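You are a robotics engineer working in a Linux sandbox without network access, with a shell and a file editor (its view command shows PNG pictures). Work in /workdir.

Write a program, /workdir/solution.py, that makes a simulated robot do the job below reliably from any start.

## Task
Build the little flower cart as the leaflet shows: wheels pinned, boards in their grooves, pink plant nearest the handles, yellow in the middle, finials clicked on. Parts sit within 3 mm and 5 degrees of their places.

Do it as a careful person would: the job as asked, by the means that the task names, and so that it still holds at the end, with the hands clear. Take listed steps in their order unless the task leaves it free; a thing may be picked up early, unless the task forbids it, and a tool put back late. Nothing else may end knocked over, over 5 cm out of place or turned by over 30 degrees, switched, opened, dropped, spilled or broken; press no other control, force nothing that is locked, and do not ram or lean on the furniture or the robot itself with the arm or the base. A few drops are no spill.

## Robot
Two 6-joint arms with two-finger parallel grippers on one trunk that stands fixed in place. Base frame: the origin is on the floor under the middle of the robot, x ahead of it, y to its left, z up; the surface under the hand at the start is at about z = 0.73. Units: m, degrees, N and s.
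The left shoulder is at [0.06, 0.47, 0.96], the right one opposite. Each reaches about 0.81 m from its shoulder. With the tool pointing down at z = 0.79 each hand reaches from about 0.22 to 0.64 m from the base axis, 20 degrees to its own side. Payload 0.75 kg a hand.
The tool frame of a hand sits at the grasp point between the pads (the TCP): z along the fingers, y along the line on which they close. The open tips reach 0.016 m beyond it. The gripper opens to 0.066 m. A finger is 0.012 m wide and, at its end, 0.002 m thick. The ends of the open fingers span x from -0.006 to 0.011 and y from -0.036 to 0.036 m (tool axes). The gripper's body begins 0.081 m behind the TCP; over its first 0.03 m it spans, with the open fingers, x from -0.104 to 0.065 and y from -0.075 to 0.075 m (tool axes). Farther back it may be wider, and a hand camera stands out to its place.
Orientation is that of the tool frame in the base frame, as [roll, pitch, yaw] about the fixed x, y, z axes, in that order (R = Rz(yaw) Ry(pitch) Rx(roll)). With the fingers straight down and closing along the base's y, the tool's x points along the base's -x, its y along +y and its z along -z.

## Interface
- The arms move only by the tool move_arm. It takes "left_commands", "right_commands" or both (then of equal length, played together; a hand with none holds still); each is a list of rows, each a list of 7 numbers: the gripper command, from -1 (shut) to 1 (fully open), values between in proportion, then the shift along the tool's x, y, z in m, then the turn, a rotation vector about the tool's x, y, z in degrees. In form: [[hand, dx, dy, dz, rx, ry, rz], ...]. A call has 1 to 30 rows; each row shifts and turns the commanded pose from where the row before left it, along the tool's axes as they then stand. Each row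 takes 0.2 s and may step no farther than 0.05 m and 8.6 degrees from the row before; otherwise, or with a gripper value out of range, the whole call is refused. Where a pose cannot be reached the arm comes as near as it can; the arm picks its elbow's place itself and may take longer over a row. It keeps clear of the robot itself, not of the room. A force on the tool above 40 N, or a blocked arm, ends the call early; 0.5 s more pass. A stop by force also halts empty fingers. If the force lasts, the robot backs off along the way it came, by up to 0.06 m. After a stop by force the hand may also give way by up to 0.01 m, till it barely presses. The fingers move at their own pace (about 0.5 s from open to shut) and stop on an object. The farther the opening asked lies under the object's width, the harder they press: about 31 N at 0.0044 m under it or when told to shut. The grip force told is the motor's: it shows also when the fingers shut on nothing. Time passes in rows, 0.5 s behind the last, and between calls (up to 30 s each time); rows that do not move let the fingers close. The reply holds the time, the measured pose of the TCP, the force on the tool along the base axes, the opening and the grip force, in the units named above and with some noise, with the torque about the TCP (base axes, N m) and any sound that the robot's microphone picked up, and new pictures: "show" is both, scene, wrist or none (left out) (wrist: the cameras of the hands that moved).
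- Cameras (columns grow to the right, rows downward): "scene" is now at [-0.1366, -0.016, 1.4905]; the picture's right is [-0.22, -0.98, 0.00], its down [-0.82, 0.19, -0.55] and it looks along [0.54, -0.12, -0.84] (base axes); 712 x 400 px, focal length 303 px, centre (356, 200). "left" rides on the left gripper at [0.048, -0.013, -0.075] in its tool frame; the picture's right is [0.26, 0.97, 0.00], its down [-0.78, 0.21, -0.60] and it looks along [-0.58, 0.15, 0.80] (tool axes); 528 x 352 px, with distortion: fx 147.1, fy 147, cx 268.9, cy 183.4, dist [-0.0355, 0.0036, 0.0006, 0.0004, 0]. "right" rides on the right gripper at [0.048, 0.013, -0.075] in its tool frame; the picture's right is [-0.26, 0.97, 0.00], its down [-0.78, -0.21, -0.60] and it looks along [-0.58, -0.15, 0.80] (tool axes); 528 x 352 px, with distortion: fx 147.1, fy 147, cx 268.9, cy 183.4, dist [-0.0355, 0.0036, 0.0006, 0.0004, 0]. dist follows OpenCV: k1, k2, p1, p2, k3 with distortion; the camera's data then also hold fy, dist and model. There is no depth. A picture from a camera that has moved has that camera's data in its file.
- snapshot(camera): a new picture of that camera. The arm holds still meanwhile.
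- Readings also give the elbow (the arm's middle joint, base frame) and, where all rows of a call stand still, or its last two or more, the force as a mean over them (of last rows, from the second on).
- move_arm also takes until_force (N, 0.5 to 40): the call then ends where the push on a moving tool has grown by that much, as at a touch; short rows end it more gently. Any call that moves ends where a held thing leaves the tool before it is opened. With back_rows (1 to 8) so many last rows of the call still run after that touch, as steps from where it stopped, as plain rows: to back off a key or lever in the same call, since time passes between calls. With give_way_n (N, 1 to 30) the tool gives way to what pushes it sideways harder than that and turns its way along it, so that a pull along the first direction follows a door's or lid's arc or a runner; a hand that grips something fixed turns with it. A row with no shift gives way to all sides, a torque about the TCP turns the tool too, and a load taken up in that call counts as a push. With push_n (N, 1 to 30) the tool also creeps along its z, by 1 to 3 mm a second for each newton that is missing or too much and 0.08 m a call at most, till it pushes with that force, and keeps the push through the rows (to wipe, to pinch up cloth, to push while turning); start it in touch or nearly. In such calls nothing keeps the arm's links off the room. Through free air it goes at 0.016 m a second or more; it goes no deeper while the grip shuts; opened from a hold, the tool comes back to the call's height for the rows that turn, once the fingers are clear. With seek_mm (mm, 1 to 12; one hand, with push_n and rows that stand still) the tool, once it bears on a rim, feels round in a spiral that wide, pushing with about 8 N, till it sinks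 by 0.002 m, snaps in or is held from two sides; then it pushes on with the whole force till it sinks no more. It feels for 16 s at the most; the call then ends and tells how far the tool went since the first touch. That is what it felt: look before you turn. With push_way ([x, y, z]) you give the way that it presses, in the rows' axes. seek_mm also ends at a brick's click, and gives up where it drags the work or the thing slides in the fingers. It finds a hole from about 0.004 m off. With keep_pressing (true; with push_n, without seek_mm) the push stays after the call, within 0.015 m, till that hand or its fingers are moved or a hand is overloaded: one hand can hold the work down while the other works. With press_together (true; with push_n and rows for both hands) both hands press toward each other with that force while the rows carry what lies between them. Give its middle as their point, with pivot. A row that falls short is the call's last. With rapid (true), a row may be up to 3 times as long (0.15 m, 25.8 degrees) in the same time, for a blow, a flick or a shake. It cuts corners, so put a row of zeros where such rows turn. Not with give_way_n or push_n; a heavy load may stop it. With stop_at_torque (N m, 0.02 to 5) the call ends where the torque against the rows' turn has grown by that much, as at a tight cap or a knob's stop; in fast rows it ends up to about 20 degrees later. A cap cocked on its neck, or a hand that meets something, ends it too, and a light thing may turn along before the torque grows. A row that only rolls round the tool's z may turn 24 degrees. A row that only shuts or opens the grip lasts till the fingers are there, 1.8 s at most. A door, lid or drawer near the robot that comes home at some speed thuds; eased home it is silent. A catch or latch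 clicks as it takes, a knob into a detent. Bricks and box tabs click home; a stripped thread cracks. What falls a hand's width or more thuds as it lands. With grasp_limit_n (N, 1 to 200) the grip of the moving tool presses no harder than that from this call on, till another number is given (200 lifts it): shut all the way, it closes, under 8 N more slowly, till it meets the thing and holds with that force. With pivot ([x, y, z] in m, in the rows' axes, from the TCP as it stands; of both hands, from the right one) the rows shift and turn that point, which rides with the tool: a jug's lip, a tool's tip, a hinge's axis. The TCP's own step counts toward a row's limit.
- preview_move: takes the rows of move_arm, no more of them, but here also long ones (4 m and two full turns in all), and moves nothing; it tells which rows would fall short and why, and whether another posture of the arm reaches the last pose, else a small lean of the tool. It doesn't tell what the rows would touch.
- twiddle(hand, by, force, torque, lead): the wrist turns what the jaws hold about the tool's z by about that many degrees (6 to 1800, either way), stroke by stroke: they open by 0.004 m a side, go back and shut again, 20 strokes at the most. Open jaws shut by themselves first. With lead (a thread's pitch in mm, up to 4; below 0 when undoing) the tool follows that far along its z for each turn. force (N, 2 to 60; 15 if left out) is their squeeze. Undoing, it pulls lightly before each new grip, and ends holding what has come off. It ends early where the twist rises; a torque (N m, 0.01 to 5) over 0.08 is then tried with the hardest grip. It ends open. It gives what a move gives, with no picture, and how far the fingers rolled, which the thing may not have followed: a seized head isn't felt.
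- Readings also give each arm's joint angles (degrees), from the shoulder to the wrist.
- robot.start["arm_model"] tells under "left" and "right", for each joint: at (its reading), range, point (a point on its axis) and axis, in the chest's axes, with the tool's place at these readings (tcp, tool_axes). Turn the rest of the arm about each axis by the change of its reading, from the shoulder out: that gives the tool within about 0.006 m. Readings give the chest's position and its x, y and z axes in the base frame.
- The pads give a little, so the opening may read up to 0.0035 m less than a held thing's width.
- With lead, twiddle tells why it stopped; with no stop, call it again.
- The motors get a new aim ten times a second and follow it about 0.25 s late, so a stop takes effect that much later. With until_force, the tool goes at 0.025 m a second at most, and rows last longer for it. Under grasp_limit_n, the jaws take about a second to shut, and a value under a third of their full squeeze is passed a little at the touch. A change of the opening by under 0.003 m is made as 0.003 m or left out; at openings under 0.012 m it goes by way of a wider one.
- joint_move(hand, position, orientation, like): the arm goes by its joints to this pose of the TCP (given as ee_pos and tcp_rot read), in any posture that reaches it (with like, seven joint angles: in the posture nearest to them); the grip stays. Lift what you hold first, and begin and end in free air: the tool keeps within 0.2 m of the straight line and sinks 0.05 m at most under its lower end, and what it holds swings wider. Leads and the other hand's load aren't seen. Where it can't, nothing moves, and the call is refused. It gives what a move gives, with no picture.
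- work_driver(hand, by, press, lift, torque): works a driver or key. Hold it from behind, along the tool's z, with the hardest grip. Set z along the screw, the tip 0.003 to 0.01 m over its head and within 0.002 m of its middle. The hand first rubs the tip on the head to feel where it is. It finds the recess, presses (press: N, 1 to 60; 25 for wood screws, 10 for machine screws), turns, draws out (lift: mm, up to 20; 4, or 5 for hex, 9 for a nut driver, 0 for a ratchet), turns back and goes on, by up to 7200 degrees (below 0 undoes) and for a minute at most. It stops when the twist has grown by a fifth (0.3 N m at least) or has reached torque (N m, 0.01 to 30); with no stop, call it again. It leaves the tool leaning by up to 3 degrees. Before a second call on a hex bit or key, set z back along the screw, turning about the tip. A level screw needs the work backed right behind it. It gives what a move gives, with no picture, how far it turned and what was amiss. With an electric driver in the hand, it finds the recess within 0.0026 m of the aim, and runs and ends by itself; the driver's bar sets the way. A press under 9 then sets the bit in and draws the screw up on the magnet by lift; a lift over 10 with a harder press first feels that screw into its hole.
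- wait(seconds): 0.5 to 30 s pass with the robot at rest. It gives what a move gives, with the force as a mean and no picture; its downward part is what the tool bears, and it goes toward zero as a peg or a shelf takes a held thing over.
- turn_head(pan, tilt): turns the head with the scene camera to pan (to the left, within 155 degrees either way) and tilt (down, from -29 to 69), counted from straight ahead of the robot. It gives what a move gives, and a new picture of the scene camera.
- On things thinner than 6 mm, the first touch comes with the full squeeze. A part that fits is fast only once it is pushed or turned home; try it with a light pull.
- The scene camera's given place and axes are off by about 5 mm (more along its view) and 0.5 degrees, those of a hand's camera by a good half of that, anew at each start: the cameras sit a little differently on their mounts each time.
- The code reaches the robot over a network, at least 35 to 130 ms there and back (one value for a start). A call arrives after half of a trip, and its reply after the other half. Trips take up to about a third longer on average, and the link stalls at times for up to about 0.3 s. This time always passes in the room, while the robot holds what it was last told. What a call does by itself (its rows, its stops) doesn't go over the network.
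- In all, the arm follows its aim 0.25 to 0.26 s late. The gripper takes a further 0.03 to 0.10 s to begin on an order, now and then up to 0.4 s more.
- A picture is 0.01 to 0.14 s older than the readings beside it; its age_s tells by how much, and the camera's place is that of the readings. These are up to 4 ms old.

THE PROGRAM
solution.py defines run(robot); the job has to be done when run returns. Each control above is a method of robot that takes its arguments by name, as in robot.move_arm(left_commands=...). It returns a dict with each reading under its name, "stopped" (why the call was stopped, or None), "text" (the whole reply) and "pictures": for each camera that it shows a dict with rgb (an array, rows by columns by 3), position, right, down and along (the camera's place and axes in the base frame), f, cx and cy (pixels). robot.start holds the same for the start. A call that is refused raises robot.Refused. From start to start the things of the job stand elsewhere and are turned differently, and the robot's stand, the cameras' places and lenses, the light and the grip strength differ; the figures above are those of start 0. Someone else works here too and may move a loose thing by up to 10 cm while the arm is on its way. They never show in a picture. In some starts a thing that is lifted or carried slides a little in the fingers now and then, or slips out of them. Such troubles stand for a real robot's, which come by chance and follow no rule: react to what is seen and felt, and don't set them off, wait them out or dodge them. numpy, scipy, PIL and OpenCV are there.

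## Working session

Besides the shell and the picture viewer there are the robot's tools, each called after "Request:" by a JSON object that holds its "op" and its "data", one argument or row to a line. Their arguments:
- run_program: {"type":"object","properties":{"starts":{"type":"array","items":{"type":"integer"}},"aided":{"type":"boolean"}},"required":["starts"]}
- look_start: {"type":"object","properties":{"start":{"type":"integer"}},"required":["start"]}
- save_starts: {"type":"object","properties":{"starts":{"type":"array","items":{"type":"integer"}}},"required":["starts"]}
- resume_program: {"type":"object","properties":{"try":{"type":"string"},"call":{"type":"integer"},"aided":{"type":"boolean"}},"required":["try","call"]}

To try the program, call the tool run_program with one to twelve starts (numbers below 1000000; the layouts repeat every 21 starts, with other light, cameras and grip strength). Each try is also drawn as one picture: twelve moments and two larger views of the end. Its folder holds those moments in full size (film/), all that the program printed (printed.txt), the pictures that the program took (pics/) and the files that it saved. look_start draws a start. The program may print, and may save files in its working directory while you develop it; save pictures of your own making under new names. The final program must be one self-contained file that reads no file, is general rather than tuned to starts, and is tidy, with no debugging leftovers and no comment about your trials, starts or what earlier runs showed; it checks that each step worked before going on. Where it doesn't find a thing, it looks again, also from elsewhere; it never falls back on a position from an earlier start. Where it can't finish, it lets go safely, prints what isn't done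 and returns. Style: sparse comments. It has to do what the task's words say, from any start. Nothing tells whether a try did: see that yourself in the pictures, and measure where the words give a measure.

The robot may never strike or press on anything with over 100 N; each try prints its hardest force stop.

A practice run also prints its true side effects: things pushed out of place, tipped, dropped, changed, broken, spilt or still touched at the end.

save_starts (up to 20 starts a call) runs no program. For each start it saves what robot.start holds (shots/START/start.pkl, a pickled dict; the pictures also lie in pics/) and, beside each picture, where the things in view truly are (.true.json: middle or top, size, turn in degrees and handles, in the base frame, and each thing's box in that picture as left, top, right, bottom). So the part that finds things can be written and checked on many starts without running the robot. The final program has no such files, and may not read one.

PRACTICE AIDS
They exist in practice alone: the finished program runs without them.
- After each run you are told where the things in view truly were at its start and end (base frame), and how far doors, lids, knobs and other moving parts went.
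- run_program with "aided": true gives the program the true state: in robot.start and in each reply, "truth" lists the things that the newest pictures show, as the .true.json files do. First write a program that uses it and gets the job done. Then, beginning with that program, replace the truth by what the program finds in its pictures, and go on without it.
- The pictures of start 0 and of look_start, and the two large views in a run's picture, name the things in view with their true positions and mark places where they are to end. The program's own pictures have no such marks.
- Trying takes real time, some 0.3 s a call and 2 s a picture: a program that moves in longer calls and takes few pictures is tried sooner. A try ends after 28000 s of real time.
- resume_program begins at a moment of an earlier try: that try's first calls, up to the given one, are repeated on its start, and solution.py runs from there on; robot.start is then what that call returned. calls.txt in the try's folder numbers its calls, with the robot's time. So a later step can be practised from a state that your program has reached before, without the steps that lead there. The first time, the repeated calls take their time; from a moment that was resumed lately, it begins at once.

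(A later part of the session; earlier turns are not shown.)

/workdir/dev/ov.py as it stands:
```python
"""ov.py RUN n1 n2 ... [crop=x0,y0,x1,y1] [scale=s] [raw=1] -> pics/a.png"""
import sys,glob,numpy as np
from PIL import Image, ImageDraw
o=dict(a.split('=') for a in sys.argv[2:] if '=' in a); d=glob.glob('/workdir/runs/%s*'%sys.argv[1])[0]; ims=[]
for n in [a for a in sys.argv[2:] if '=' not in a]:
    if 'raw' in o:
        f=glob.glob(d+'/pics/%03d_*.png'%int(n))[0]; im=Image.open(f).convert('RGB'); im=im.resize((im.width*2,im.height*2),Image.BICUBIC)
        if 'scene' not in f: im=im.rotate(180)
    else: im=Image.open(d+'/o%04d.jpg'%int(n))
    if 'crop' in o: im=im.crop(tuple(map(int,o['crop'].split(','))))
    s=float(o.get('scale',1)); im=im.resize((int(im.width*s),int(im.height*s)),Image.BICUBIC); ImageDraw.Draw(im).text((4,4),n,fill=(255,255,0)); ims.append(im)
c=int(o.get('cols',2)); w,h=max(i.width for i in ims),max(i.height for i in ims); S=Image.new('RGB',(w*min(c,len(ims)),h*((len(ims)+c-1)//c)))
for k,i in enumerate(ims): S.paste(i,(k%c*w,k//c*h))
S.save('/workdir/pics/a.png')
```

View /workdir/pics/a.png

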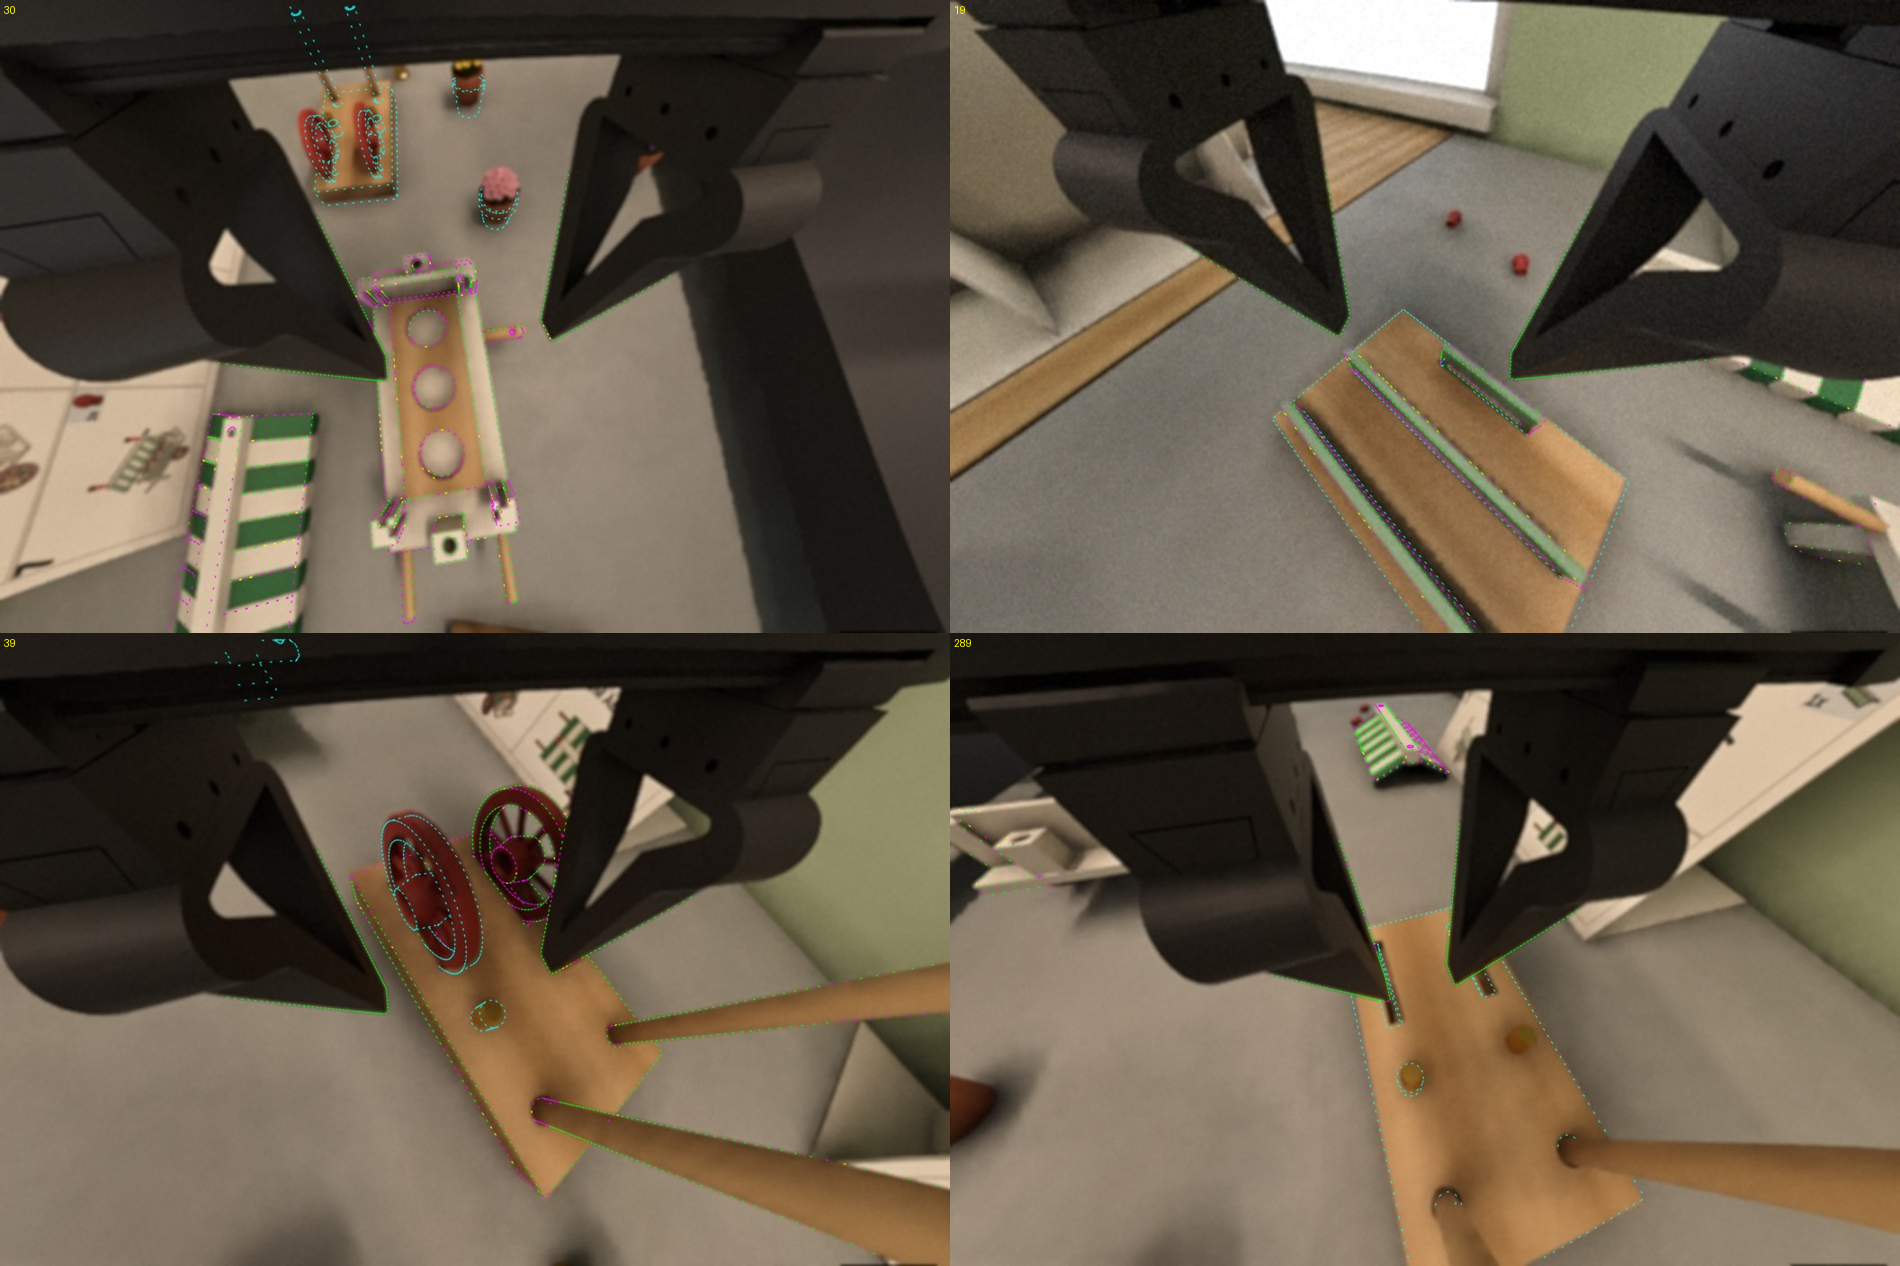

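```bash
cd /workdir && python dev/ov.py 029_start0 1330 1358 scale=0.9; cp pics/a.png pics/b.png;  python dev/ov.py 029_start4 1235 1212 scale=0.9; python - <<'EOF'
from PIL import Image
a,b=Image.open('/workdir/pics/a.png'),Image.open('/workdir/pics/b.png'); S=Image.new('RGB',(a.width,a.height*2)); S.paste(b,(0,0)); S.paste(a,(0,a.height)); S.save('/workdir/pics/a.png')
EOF
```

```text
(no output)
```

View /workdir/pics/a.png

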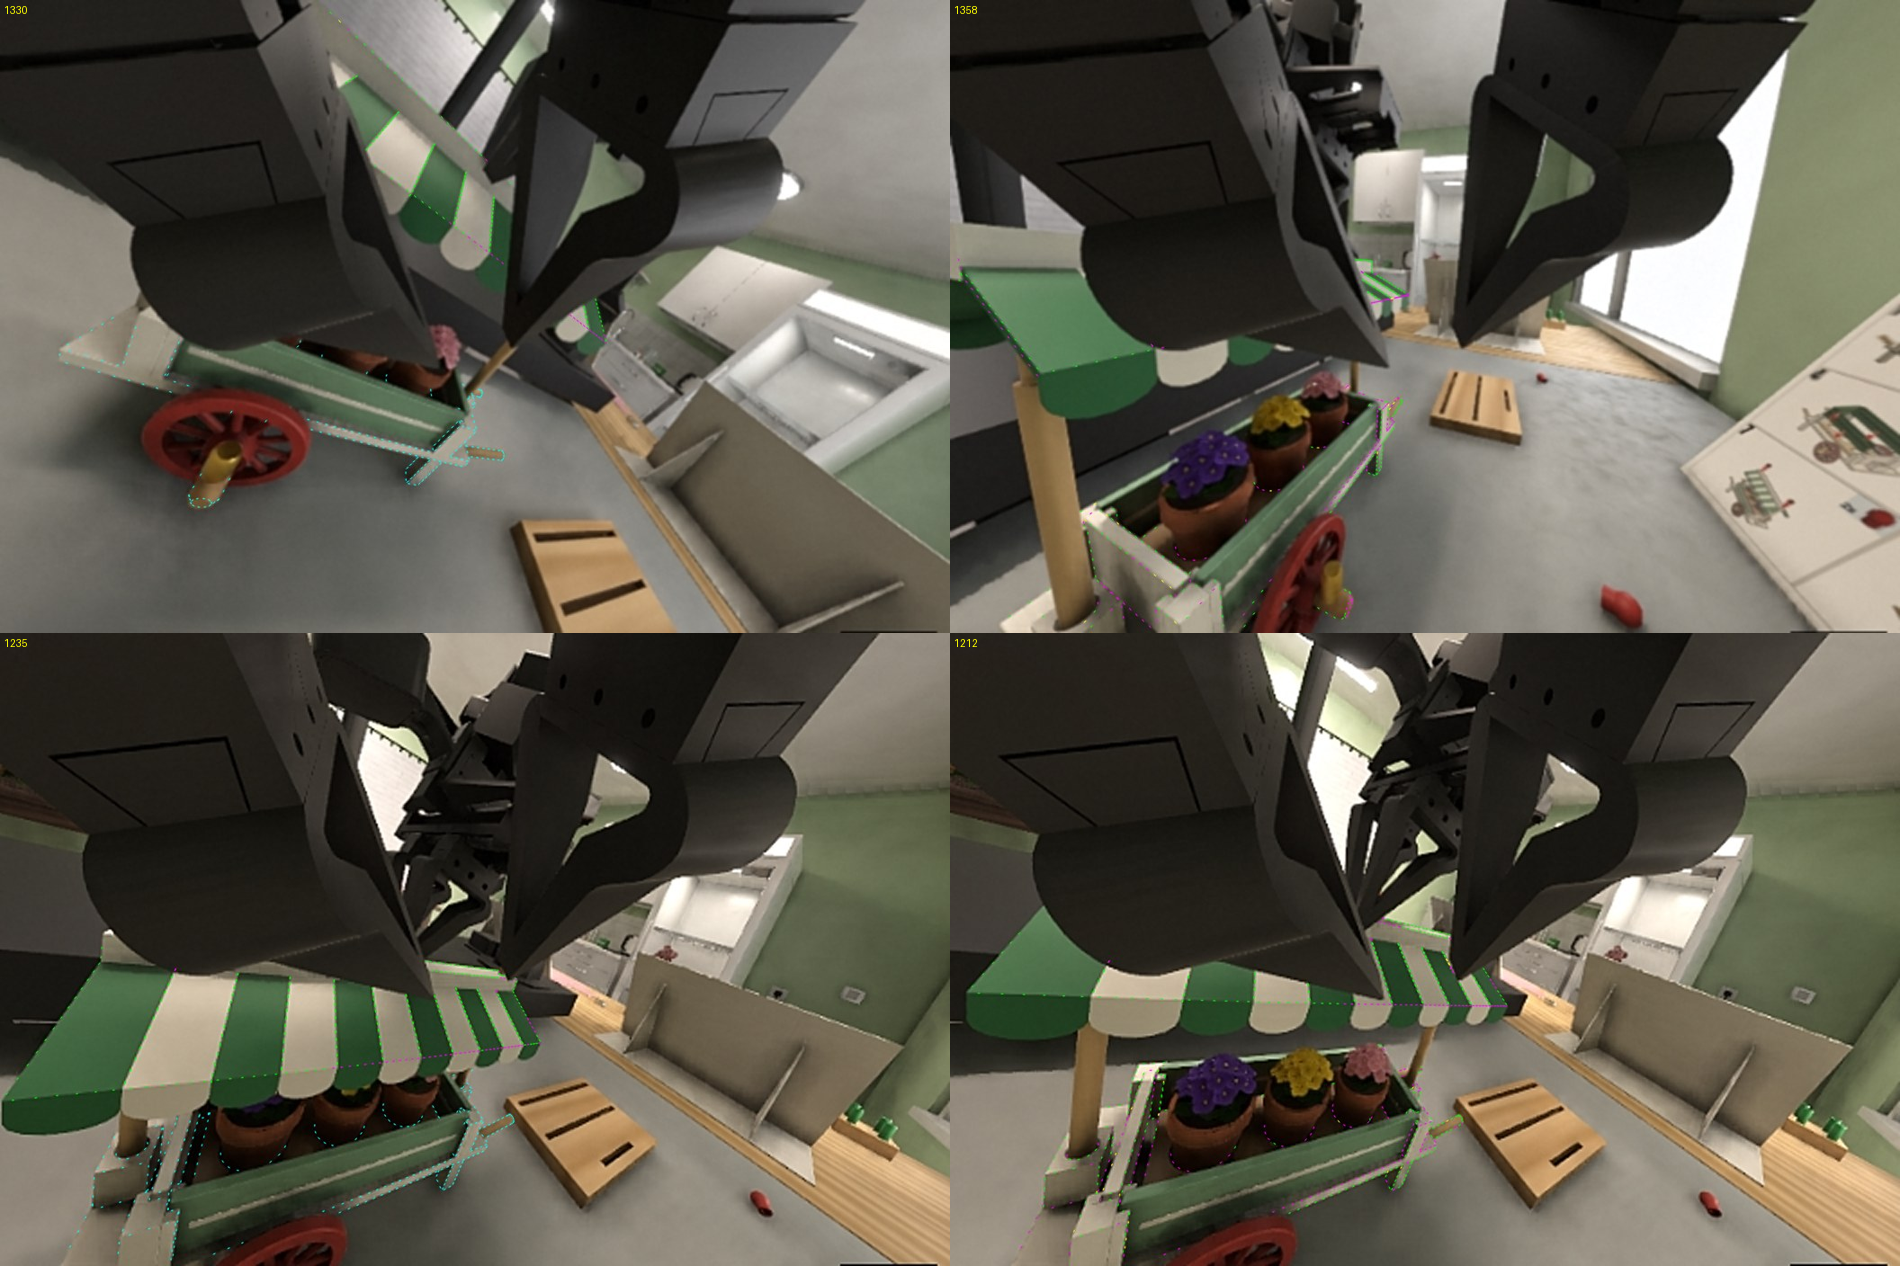

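```bash
cd /workdir && wc -l dev/*.py && cat dev/10_math.py dev/20_solid.py dev/25_edges.py
```

```text
   108 dev/10_math.py
   279 dev/20_solid.py
   159 dev/25_edges.py
    82 dev/30_shapes.py
   109 dev/40_world.py
   172 dev/45_search.py
   252 dev/50_arm.py
   291 dev/55_plan.py
   205 dev/60_eyes.py
   133 dev/65_fit.py
   269 dev/70_job.py
    41 dev/ba.py
    33 dev/base0.py
    49 dev/base1.py
    11 dev/build.py
    19 dev/dryall.py
     7 dev/ed.py
    35 dev/ident.py
    40 dev/kin.py
     9 dev/lay.py
    40 dev/lib.py
    12 dev/mont.py
   100 dev/off.py
   186 dev/old_edges.py
   228 dev/old_solid.py
    14 dev/ov.py
    15 dev/p0.py
    20 dev/plot.py
    71 dev/shapes0.py
    23 dev/sm.py
     8 dev/t1.py
    20 dev/t10.py
    14 dev/t2.py
    14 dev/t3.py
    38 dev/t4.py
     9 dev/t5.py
    18 dev/t6.py
    46 dev/t7.py
    30 dev/t8.py
    47 dev/t9.py
   138 dev/wrap.py
    21 dev/zoom.py
  3415 total
"""Builds the flower cart: wheels, linch pins, boards, poles and plants, canopy, finials.

Every part has a solid model. The models are fitted to the edges in the pictures, which
gives the parts' places and the arms' true postures; all moves are planned on these models.
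"""
import contextlib
import functools
import heapq
import itertools

import cv2
import numpy as np
from scipy.spatial.transform import Rotation

MM = 0.001
DEG = np.pi / 180
TABLE = 0.73
EX, EY, EZ = np.eye(3)


def unit(v):
    v = np.asarray(v, float)
    return v / np.maximum(np.linalg.norm(v, axis=-1, keepdims=True), 1e-12)


def cross(a, b):
    a, b = np.asarray(a), np.asarray(b)
    return np.stack([a[..., 1] * b[..., 2] - a[..., 2] * b[..., 1], a[..., 2] * b[..., 0] - a[..., 0] * b[..., 2],
                     a[..., 0] * b[..., 1] - a[..., 1] * b[..., 0]], -1)


def skew(v):
    return np.array([[0, -v[2], v[1]], [v[2], 0, -v[0]], [-v[1], v[0], 0]])


def turn(rotvec):
    angle = np.linalg.norm(rotvec)
    if angle < 1e-12:
        return np.eye(3)
    k = skew(np.asarray(rotvec) / angle)
    return np.eye(3) + np.sin(angle) * k + (1 - np.cos(angle)) * k @ k


def rotvec(R):
    return Rotation.from_matrix(R[:3, :3]).as_rotvec()


def rx(deg):
    c, s = np.cos(deg * DEG), np.sin(deg * DEG)
    return np.array([[1, 0, 0], [0, c, -s], [0, s, c]])


def ry(deg):
    c, s = np.cos(deg * DEG), np.sin(deg * DEG)
    return np.array([[c, 0, s], [0, 1, 0], [-s, 0, c]])


def rz(deg):
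    c, s = np.cos(deg * DEG), np.sin(deg * DEG)
    return np.array([[c, -s, 0], [s, c, 0], [0, 0, 1]])


def pose(p=(0, 0, 0), R=np.eye(3)):
    T = np.eye(4)
    T[:3, :3], T[:3, 3] = R, p
    return T


def inv(T):
    return pose(-T[:3, :3].T @ T[:3, 3], T[:3, :3].T)


def put(T, points):
    return np.asarray(points) @ T[:3, :3].T + T[:3, 3]


def shifted(T, by):
    return pose(T[:3, 3] + by, T[:3, :3])


def nudged(T, d):
    """T shifted by d[:3] and turned by d[3:] about its own origin, in the parent's axes."""
    return pose(T[:3, 3] + d[:3], turn(d[3:6]) @ T[:3, :3])


def offset(A, B):
    """The nudge that takes A to B."""
    return np.r_[B[:3, 3] - A[:3, 3], rotvec(B[:3, :3] @ A[:3, :3].T)]


def frame(z, x_hint=None):
    z = unit(z)
    if x_hint is None or np.linalg.norm(cross(z, x_hint)) < 1e-6:
        x_hint = EX if abs(z[0]) < 0.9 else EY
    y = unit(cross(z, x_hint))
    return np.stack([cross(y, z), y, z], 1)


def angle(a, b):
    return np.arccos(np.clip(unit(a) @ unit(b), -1, 1)) / DEG


def heading(v):
    return np.arctan2(v[1], v[0]) / DEG


def wrap(deg, period=360):
    return (deg + period / 2) % period - period / 2


# ---------------------------------------------------------------- solid models (sizes in mm)

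(UNKNOWN, GREY, WHITE, WOOD, RED, BRASS, SAGE, GREEN, CLAY, PINK, YELLOW, PURPLE, DARK, BLACK) = range(14)
COLOURS = np.array([(120, 120, 112), (128, 127, 122), (194, 188, 176), (150, 116, 77), (135, 44, 37), (140, 105, 35),
                    (106, 128, 100), (56, 98, 62), (135, 70, 43), (205, 137, 146), (205, 168, 38), (85, 47, 124),
                    (42, 42, 28), (32, 32, 32)], float)
CORNERS = np.array(list(itertools.product((0, 1), repeat=3)))
FACES = [np.flatnonzero(CORNERS[:, axis] == end) for axis in range(3) for end in (0, 1)]
RIBS = [(i, j) for i, j in itertools.combinations(range(8), 2) if abs(CORNERS[i] - CORNERS[j]).sum() == 1]


class Block:
    """Joins two rectangles (z, x0, x1, y0, y1). `cuts` are solids taken out of it."""

    def __init__(self, colour, near, far, T=np.eye(4), cuts=(), edges=True):
        self.colour, self.cuts, self.edges = colour, cuts, edges
        self.hull = put(T, np.array([(s[1 + i], s[3 + j], s[0]) for s in (near, far) for i in (0, 1) for j in (0, 1)]) * MM)
        quads = self.hull[FACES]
        normals = unit(cross(quads[:, 0] - quads[:, 3], quads[:, 1] - quads[:, 2]))
        self.normals = normals * np.sign((normals * (quads.mean(1) - self.hull.mean(0))).sum(1))[:, None]
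        self.levels = (self.normals * quads[:, 0]).sum(1)

    def creases(self, step):
        return [stretch(self.hull[i], self.hull[j], step) for i, j in RIBS]

    def contours(self, eye, step):
        return []

    @staticmethod
    def pack(solids):
        return np.array([s.normals for s in solids]), np.array([s.levels for s in solids])

    @staticmethod
    def spans(eye, rays, normals, levels):
        rate = (rays @ normals.transpose(2, 1, 0).reshape(3, -1)).reshape(len(rays), 6, len(levels))
        t = (levels - normals @ eye).T / np.where(rate == 0, 1e-12, rate)
        return np.where(rate < 0, t, -np.inf).max(1), np.where(rate < 0, np.inf, t).min(1)

    @staticmethod
    def distance(points, normals, levels):
        d = (points @ normals.transpose(2, 1, 0).reshape(3, -1)).reshape(len(points), 3, 2, len(levels))
        d = (d - levels.T.reshape(3, 2, -1)).max(2)
        return np.sqrt((np.maximum(d, 0) ** 2).sum(1)) + np.minimum(d.max(1), 0)

    @staticmethod
    def normal(at, normals, levels):
        return normals[np.arange(len(at)), ((normals * at[:, None]).sum(-1) - levels).argmax(1)]


def box(colour, xs, ys, zs, **more):
    return Block(colour, (zs[0], *xs, *ys), (zs[1], *xs, *ys), **more)


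class Cone:
    """A frustum from a to b with radii r0 and r1."""

    def __init__(self, colour, a, b, r0, r1=None, cuts=(), edges=True):
        self.colour, self.cuts, self.edges = colour, cuts, edges
        a, b = np.multiply(a, MM), np.multiply(b, MM)
        self.T, self.length = pose(a, frame(b - a)), np.linalg.norm(b - a)
        self.r0, self.r1 = r0 * MM, (r0 if r1 is None else r1) * MM
        self.hull = put(self.T, np.concatenate([ring(r * 1.09, z, 8)[0] for r, z in ((self.r0, 0), (self.r1, self.length))]))

    def creases(self, step):
        rings = [ring(r, z, max(10, int(6.3 * r / step))) for r, z in ((self.r0, 0), (self.r1, self.length))]
        return [(put(self.T, p), t @ self.T[:3, :3].T) for p, t in rings]

    def contours(self, eye, step):
        e = put(inv(self.T), eye)
        c = np.clip((self.r0 + (self.r1 - self.r0) / self.length * e[2]) / max(np.hypot(*e[:2]), 1e-6), -1, 1)
        ways = [rz(heading(e) + sign * np.arccos(c) / DEG)[:, 0] for sign in (1, -1)]
        return [stretch(put(self.T, u * self.r0), put(self.T, u * self.r1 + EZ * self.length), step) for u in ways]

    @staticmethod
    def pack(solids):
        return [np.array(x) for x in zip(*((s.T[:3, 3], s.T[:3, 2], s.length, s.r0, (s.r1 - s.r0) / s.length) for s in solids))]

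    @staticmethod
    def spans(eye, rays, base, axis, length, r0, slope):
        o = eye - base
        oz, dz = (o * axis).sum(1), rays @ axis.T
        dz = np.where(abs(dz) < 1e-9, 1e-9, dz)
        r, dr = r0 + slope * oz, slope * dz
        a, b = 1 - dz * dz - dr * dr, rays @ o.T - oz * dz - r * dr
        a = np.where(abs(a) < 1e-12, 1e-12, a)
        disc = b * b - a * ((o * o).sum(1) - oz * oz - r * r)
        root = np.sqrt(abs(disc))
        lo = np.where((a < 0) & (dr <= 0), -np.inf, (-b - root) / a)
        hi = np.where((a < 0) & (dr > 0), np.inf, (-b + root) / a)
        t0, t1 = -oz / dz, (length - oz) / dz
        return np.where(disc > 0, np.maximum(lo, np.minimum(t0, t1)), np.inf), np.minimum(hi, np.maximum(t0, t1))

    @staticmethod
    def distance(points, base, axis, length, r0, slope):
        z = points @ axis.T - (base * axis).sum(1)
        square = (points ** 2).sum(1)[:, None] - 2 * points @ base.T + (base ** 2).sum(1) - z * z
        side, end = np.sqrt(abs(square)) - r0 - slope * np.clip(z, 0, length), np.maximum(-z, z - length)
        return np.hypot(np.maximum(side, 0), np.maximum(end, 0)) + np.minimum(np.maximum(side, end), 0)

    @staticmethod
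    def normal(at, base, axis, length, r0, slope):
        z = ((at - base) * axis).sum(1, keepdims=True)
        side = unit(unit(at - base - z * axis) - slope[:, None] * axis)
        return np.where(z < 1e-6, -axis, np.where(z > length[:, None] - 1e-6, axis, side))


class Ball:
    def __init__(self, colour, centre, r, edges=True):
        self.colour, self.cuts, self.edges = colour, (), edges
        self.centre, self.r = np.multiply(centre, MM), r * MM
        self.hull = self.centre + np.r_[np.eye(3), -np.eye(3), unit(CORNERS - 0.5)] * self.r

    def creases(self, step):
        return []

    def contours(self, eye, step):
        r, far, R = self.r, np.linalg.norm(eye - self.centre), frame(eye - self.centre)
        p, t = ring(r * np.sqrt(max(1 - (r / far) ** 2, 0)), r * r / far, max(16, int(6.3 * r / step)))
        return [(self.centre + p @ R.T, t @ R.T)]

    @staticmethod
    def pack(solids):
        return np.array([s.centre for s in solids]), np.array([s.r for s in solids])

    @staticmethod
    def spans(eye, rays, centre, r):
        b = rays @ (eye - centre).T
        disc = b * b - ((eye - centre) ** 2).sum(1) + r * r
        return np.where(disc > 0, -b - np.sqrt(abs(disc)), np.inf), -b + np.sqrt(abs(disc))

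    @staticmethod
    def distance(points, centre, r):
        return np.linalg.norm(points[:, None] - centre, axis=-1) - r

    @staticmethod
    def normal(at, centre, r):
        return unit(at - centre)


def lathe(colour, profile, **more):
    """Cones along z through a profile of (z, r)."""
    return [Cone(colour, (0, 0, z0), (0, 0, z1), r0, r1, **more)
            for (z0, r0), (z1, r1) in zip(profile, profile[1:]) if z0 != z1]


def ring(r, z, n):
    a = (np.arange(n) + 0.5) * 2 * np.pi / n
    c, s, o = np.cos(a), np.sin(a), np.zeros(n)
    return np.stack([r * c, r * s, o + z], 1), np.stack([-s, c, o], 1)


def stretch(a, b, step):
    n = max(1, int(np.linalg.norm(b - a) / step + 0.37))
    t = (np.arange(n)[:, None] + 0.5) / n
    return a + t * (b - a), np.repeat(unit(b - a)[None], n, 0)


def grouped(solids):
    kinds = [(kind, [i for i, s in enumerate(solids) if isinstance(s, kind)]) for kind in (Block, Cone, Ball)]
    return [(kind, np.array(k), kind.pack([solids[i] for i in k])) for kind, k in kinds if k]


class Shape:
    """A union of solids; `marks` are closed curves that show as edges on it."""

    def __init__(self, solids, marks=()):
        self.solids, self.marks, self.outlines = solids, marks, {}
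        self.all = solids + list({id(c): c for s in solids for c in s.cuts}.values())
        self.cut_by = [(i, self.all.index(c)) for i, s in enumerate(solids) for c in s.cuts]
        self.groups, self.filled = grouped(self.all), grouped(solids)
        self.colour = np.array([s.colour for s in self.all])
        self.hull = np.concatenate([s.hull for s in solids])
        self.low, self.high = self.hull.min(0), self.hull.max(0)
        self.centre = (self.low + self.high) / 2
        self.radius = np.linalg.norm(self.hull - self.centre, axis=1).max() + MM

    def cast(self, eye, rays):
        """Distance, colour and normal where rays from eye first meet the shape."""
        n, m = len(rays), len(self.solids)
        t0, t1 = np.empty((2, n, len(self.all)))
        for kind, k, data in self.groups:
            t0[:, k], t1[:, k] = kind.spans(eye, rays, *data)
        t0[t0 > t1] = np.inf
        t, face = t0[:, :m].copy(), np.tile(np.arange(m), (n, 1))
        for i, c in self.cut_by * 2:
            inside = (t0[:, c] - 1e-6 <= t[:, i]) & (t[:, i] < t1[:, c])
            t[inside, i], face[inside, i] = t1[inside, c], c
        t[(t > t1[:, :m] - 1e-5) | (t < 0.002)] = np.inf
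        first = t.argmin(1)
        t, face, normal = t[np.arange(n), first], face[np.arange(n), first], np.zeros((n, 3))
        for kind, k, data in self.groups:
            hit = np.flatnonzero(np.isin(face, k) & (t < np.inf))
            normal[hit] = kind.normal(eye + rays[hit] * t[hit, None], *(x[np.searchsorted(k, face[hit])] for x in data))
        return t, self.colour[face], normal * np.where(face == first, 1, -1)[:, None]

    def outline(self, eye, step):
        """Points and tangents on all edges and on the round solids' contours as seen from eye."""
        if step not in self.outlines:
            lines = [(np.zeros((0, 3)),) * 2] + [line for s in self.all if s.edges for line in s.creases(step)]
            lines += [(loop * MM, unit(np.roll(loop, -1, 0) - np.roll(loop, 1, 0))) for loop in self.marks]
            self.outlines[step] = [np.concatenate(x) for x in zip(*lines)]
        lines = [self.outlines[step]] + [line for s in self.solids if s.edges for line in s.contours(eye, step)]
        return [np.concatenate(x) for x in zip(*lines)]

    def distance(self, points):
        """How far each point lies outside the shape; holes count as filled."""
        return np.min([kind.distance(points, *data).min(1) for kind, _, data in self.filled], 0)


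def cast(bodies, eye, rays):
    """What rays from eye meet among (shape, pose) bodies on the table: distance, colour, normal, body."""
    t = np.where(rays[:, 2] < -1e-6, (TABLE - 2e-4 - eye[2]) / np.minimum(rays[:, 2], -1e-6), 9.0)
    colour, normal = np.where(t < 1.6, GREY, UNKNOWN), np.tile(EZ, (len(rays), 1))
    which = np.full(len(rays), -1)
    for i, (shape, T) in enumerate(bodies):
        to = put(T, shape.centre) - eye
        along = rays @ to
        k = np.flatnonzero((to @ to - along ** 2 < shape.radius ** 2) & (along > -shape.radius))
        if len(k):
            ti, ci, ni = shape.cast(put(inv(T), eye), rays[k] @ T[:3, :3])
            near = ti < t[k]
            k = k[near]
            t[k], colour[k], normal[k], which[k] = ti[near], ci[near], ni[near] @ T[:3, :3].T, i
    return t, colour, normal, which


# ---------------------------------------------------------------- pictures

class View:
    """A picture with its lens; points are given in the camera's axes (right, down, along)."""

    def __init__(self, picture):
        self.rgb = np.asarray(picture['rgb'])[..., :3].astype(np.float32)
        self.f = np.array([picture['f'], picture.get('fy', picture['f'])], float)
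        self.c = np.array([picture['cx'], picture['cy']], float) - 0.5
        self.dist = np.array(picture.get('dist', np.zeros(5)), float)
        R = np.stack([picture['right'], picture['down'], picture['along']], 1)
        self.told = pose(picture['position'], Rotation.from_matrix(R).as_matrix())
        self.size = np.array(self.rgb.shape[1::-1])
        self.log = cv2.GaussianBlur(np.log(self.rgb + 25), (0, 0), 0.6)
        self.linear = (self.rgb / 255) ** 2.2
        self.blurred = {}

    def slopes(self, blur):
        if blur not in self.blurred:
            image = cv2.GaussianBlur(self.log, (0, 0), blur)
            self.blurred[blur] = [cv2.Sobel(image, -1, *way, scale=0.25 * blur) for way in ((1, 0), (0, 1))]
        return self.blurred[blur]

    def warp(self, xy):
        k1, k2, p1, p2, k3 = self.dist
        x, y = xy[..., 0], xy[..., 1]
        r2 = np.minimum(x * x + y * y, 7)
        k = 1 + r2 * (k1 + r2 * (k2 + r2 * k3))
        return np.stack([x * k + 2 * p1 * x * y + p2 * (r2 + 2 * x * x),
                         y * k + p1 * (r2 + 2 * y * y) + 2 * p2 * x * y], -1)

    def project(self, points):
        return self.warp(points[..., :2] / np.maximum(points[..., 2:], 1e-3)) * self.f + self.c

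    def rays(self, pixels):
        target = (np.asarray(pixels, float) - self.c) / self.f
        xy = target.copy()
        for _ in range(8 if self.dist.any() else 0):
            xy += 1.08 * (target - self.warp(xy))
        return unit(np.concatenate([xy, np.ones_like(xy[..., :1])], -1))

    def shows(self, points, border=3):
        uv = self.project(points)
        return (points[..., 2] > 0.01) & ((uv > border) & (uv < self.size - 1 - border)).all(-1)

    @staticmethod
    def sample(image, uv):
        flat = uv.reshape(-1, 2).astype(np.float32)
        flat = np.r_[flat, np.zeros((-len(flat) % 512 or 512, 2), np.float32)].reshape(-1, 512, 2)
        out = cv2.remap(image, flat, None, cv2.INTER_LINEAR, borderMode=cv2.BORDER_REPLICATE)
        return out.reshape((-1,) + image.shape[2:])[:uv.size // 2].reshape(uv.shape[:-1] + image.shape[2:])


# ---------------------------------------------------------------- model edges against picture edges

def shade(colour, normal):
    return np.log(COLOURS[colour] * (0.63 + 0.37 * normal[..., 2:]) + 25)


class Edges:
    """The visible edge points of one of the bodies, with the step in colour expected across each."""

    def __init__(self, view, cam, bodies, wanted):
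        (shape, T), eye = bodies[wanted], cam[:3, 3]
        far = max(np.linalg.norm(put(T, shape.centre) - eye), 0.08)
        step = 2.0 ** (round(2 * np.log2(3 * far / view.f[0])) / 2)
        local, tangent = shape.outline(put(inv(T), eye), step)
        p = put(inv(cam) @ T, local)
        uv = view.project(p)
        run = (view.project(put(inv(cam) @ T, local + tangent * 1e-4)) - uv) * step / 1e-4
        keep = view.shows(p) & (np.linalg.norm(run, axis=1) > 0.3)
        local, uv, run, far = local[keep], uv[keep], run[keep], np.linalg.norm(p[keep], axis=1)
        normal = unit(run) @ [[0, 1], [-1, 0]]

        def look(k, side):
            at = np.r_[uv[k] - side * normal[k], uv[k] + side * normal[k]]
            return zip(*(np.split(x, 2) for x in cast(bodies, eye, view.rays(at) @ cam[:3, :3].T)))

        (ta, ca, na, wa), (tb, cb, nb, wb) = look(slice(None), 0.06)
        slack = 0.001 + far * 0.012
        on = ((wa == wanted) & (abs(ta - far) < slack)) | ((wb == wanted) & (abs(tb - far) < slack))
        marked = (ca != cb) | (abs(ta - tb) > 0.004) | ((na * nb).sum(1) < 0.75)
        k = np.flatnonzero(on & marked & (np.minimum(ta, tb) > far - slack) & ((ca != BLACK) | (cb != BLACK)))
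        (_, ca2, na2, _), (_, cb2, nb2, _) = look(k, 1.7)
        ca, cb, na, nb = ca[k], cb[k], na[k], nb[k]
        clean = (ca == ca2) & (cb == cb2) & ((na * na2).sum(1) > 0.45) & ((nb * nb2).sum(1) > 0.45)
        change = shade(cb, np.where(clean[:, None], nb2, nb)) - shade(ca, np.where(clean[:, None], na2, na))
        light = change.mean(1, keepdims=True)
        hue, unknown = change - light, (ca * cb == UNKNOWN) & (np.maximum(ca, cb) != BLACK)
        tint = np.linalg.norm(hue, axis=1)
        self.either = np.where(unknown, tint < 0.25, (tint < 0.12) & (abs(light[:, 0]) < 0.2))
        self.way = unit(np.where(self.either[:, None], 1, hue + 0.3 * light * ~unknown[:, None]))
        self.expected = np.maximum((change * self.way).sum(1), 0.2)
        self.weight = np.minimum(np.linalg.norm(run[k], axis=1) / 3, 1) * np.where(clean, 1, 0.3) / (1 + self.either)
        self.local, self.uv, self.normal = local[k], uv[k], normal[k]

    def match(self, view, reach):
        """Three candidate offsets (px along the normal) for each point, and their strengths."""
        steps, n = np.arange(-2 * reach - 1, 2 * reach + 2) / 2, self.normal[:, None]
        at = self.uv[:, None] + n * steps[:, None]
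        s = ((view.sample(view.log, at + n) - view.sample(view.log, at - n)) * self.way[:, None]).sum(-1)
        s = np.where(self.either[:, None], abs(s), s)
        s = s / (abs(s) + 0.35 * self.expected[:, None])
        peak = np.where((s[:, 1:-1] >= s[:, :-2]) & (s[:, 1:-1] > s[:, 2:]), s[:, 1:-1], 0)
        best = np.argsort(-peak, 1)[:, :3]
        strength, where = np.take_along_axis(peak, best, 1), steps[1:-1][best]
        fine = where[..., None] + np.arange(-5, 6) / 2
        raw = view.sample(view.linear, self.uv[:, None, None] + n[:, None] * fine[..., None])
        slope = ((raw[:, :, 4:] - raw[:, :, :-4]) * (raw[:, :, 8:9] - raw[:, :, 2:3])).sum(-1)
        j = slope[..., 1:-1].argmax(-1)[..., None]
        a, b, c = (np.take_along_axis(slope, j + i, -1)[..., 0] for i in range(3))
        sub = np.clip(0.5 * (a - c) / np.minimum(a - 2 * b + c, -1e-12), -1, 1)
        return where + (j[..., 0] - 2 + sub) / 2, np.where(strength > 0.3, strength, 0)


class Fit:
    """Nudges a camera and a body (twelve numbers y, prior covariance `spread`) till the edges agree.

    `riders` are the bodies that move with the camera. `match` is the share of the edges that was found.
    """

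    def __init__(self, view, cam, bodies, wanted, spread, riders=()):
        self.view, self.cam, self.bodies, self.wanted, self.riders = view, cam, bodies, wanted, riders
        self.spread = self.after = spread + 1e-12 * np.eye(12)
        self.firm, self.y = np.linalg.inv(self.spread), np.zeros(12)
        self.match = self.score = self.vague = 0.0
        self.trace()

    def placed(self, y):
        return nudged(self.cam, y[:6]), nudged(self.bodies[self.wanted][1], y[6:])

    def trace(self):
        cam, T = self.placed(self.y)
        bodies = [(shape, T if i == self.wanted else cam @ inv(self.cam) @ U if i in self.riders else U)
                  for i, (shape, U) in enumerate(self.bodies)]
        self.edges = Edges(self.view, cam, bodies, self.wanted)
        self.seen = self.edges.weight.sum()

    def pixels(self, y):
        """Where the edge points fall for y, and how they move with it."""
        cam, T = self.placed(y)
        points = put(T, self.edges.local)
        p = put(inv(cam), points)
        uv = self.view.project(p)
        D = np.stack([self.view.project(p + 1e-5 * axis) - uv for axis in cam[:3, :3]], -1) / 1e-5
        swing = [cross((points - U[:3, 3])[:, None], D) for U in (cam, T)]
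        return uv, np.concatenate([-D, -swing[0], D, swing[1]], -1)

    def refine(self, y, reach, scales):
        """Robust least squares on the picture's edges within reach (px); returns y and its score."""
        e = self.edges
        e.uv = self.pixels(y)[0]
        found, strength = e.match(self.view, reach)
        rows = np.arange(len(found))
        for scale in scales:
            uv, J = self.pixels(y)
            J = (J * e.normal[..., None]).sum(1)
            miss = found - ((uv - e.uv) * e.normal).sum(1)[:, None]
            like = strength ** 2 / (1 + (miss / scale) ** 2) ** 2
            best = like.argmax(1)
            self.miss, self.like = miss[rows, best], like[rows, best]
            w = e.weight * self.like / max(scale, 0.6) ** 2 / (1 + self.seen / 150)
            self.after = np.linalg.inv(self.firm + (J.T * w) @ J)
            y = y + self.after @ (J.T @ (w * self.miss) - self.firm @ y)
        return y, (e.weight * self.like).sum() - 0.5 * y @ self.firm @ y

    def foreseen(self):
        """The covariance that a good picture would leave."""
        J = (self.pixels(self.y)[1] * self.edges.normal[..., None]).sum(1)
        return np.linalg.inv(self.firm + (J.T * self.edges.weight / (1 + self.seen / 150)) @ J)

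    def guesses(self, tries):
        """A few well separated values of y that suit the picture, by an annealed random search."""
        rng, e = np.random.default_rng(1), self.edges
        k = rng.choice(len(e.uv), min(len(e.uv), 200), replace=False, p=e.weight / self.seen)
        uv, J = self.pixels(self.y)
        root = np.linalg.cholesky(self.spread)
        across = (J[k] * e.normal[k][..., None]).sum(1) @ root / np.sqrt(len(k))
        _, size, modes = np.linalg.svd(across, full_matrices=False)
        self.vague = size[0]
        if size[0] < 1:
            return []
        size, root = size[size > 0.4], root @ modes[size > 0.4].T
        move = (J[k] @ root).reshape(-1, len(size))
        probe = (e.normal[k][:, :, None] * e.way[k][:, None]).reshape(-1, 6).astype(np.float32)
        z = rng.normal(size=(int(tries * min(1, size[0] / 6)), len(size))) * 1.3
        for blur in (3.0, 2.0, 1.5, 1.0)[2 * int(size[0] < 3):]:
            at = uv[k] + (z @ move.T).reshape(len(z), -1, 2)
            s = sum(np.einsum('ijk,jk->ij', self.view.sample(g, at), probe[:, 3 * i:3 * i + 3])
                    for i, g in enumerate(self.view.slopes(blur)))
            s = np.where(e.either[k], abs(s), s)
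            score = (s / (abs(s) + 0.35 * e.expected[k])).mean(1) - 0.004 * (z * z).sum(1)
            rest, kept = z[np.argsort(-score)[:300]], []
            while len(rest) and len(kept) < 8 * blur:
                kept.append(rest[0])
                rest = rest[np.linalg.norm((rest - rest[0]) * size, axis=1) > 1.2 * blur]
            z = np.repeat(kept, 30, 0)
            jitter = rng.normal(size=z.shape) * np.minimum(0.5 * blur / size, 0.7)
            z += jitter * (np.arange(len(z)) % 30 > 0)[:, None]
        return [root @ z for z in kept[:4]]

    def run(self, tries):
        if self.seen > 2:
            trials = [self.refine(self.refine(y, 4, (2.5, 1.5))[0], 2, (1, 0.8)) for y in [self.y] + self.guesses(tries)]
            self.y = max(trials, key=lambda trial: trial[1])[0]
            self.trace()
        if self.seen > 2:
            self.y, self.score = self.refine(self.y, 3, (1.2, 0.8, 0.6, 0.5))
            self.match = np.average((self.like > 0.04) & (abs(self.miss) < 0.8), weights=self.edges.weight ** 2)
        return self
```

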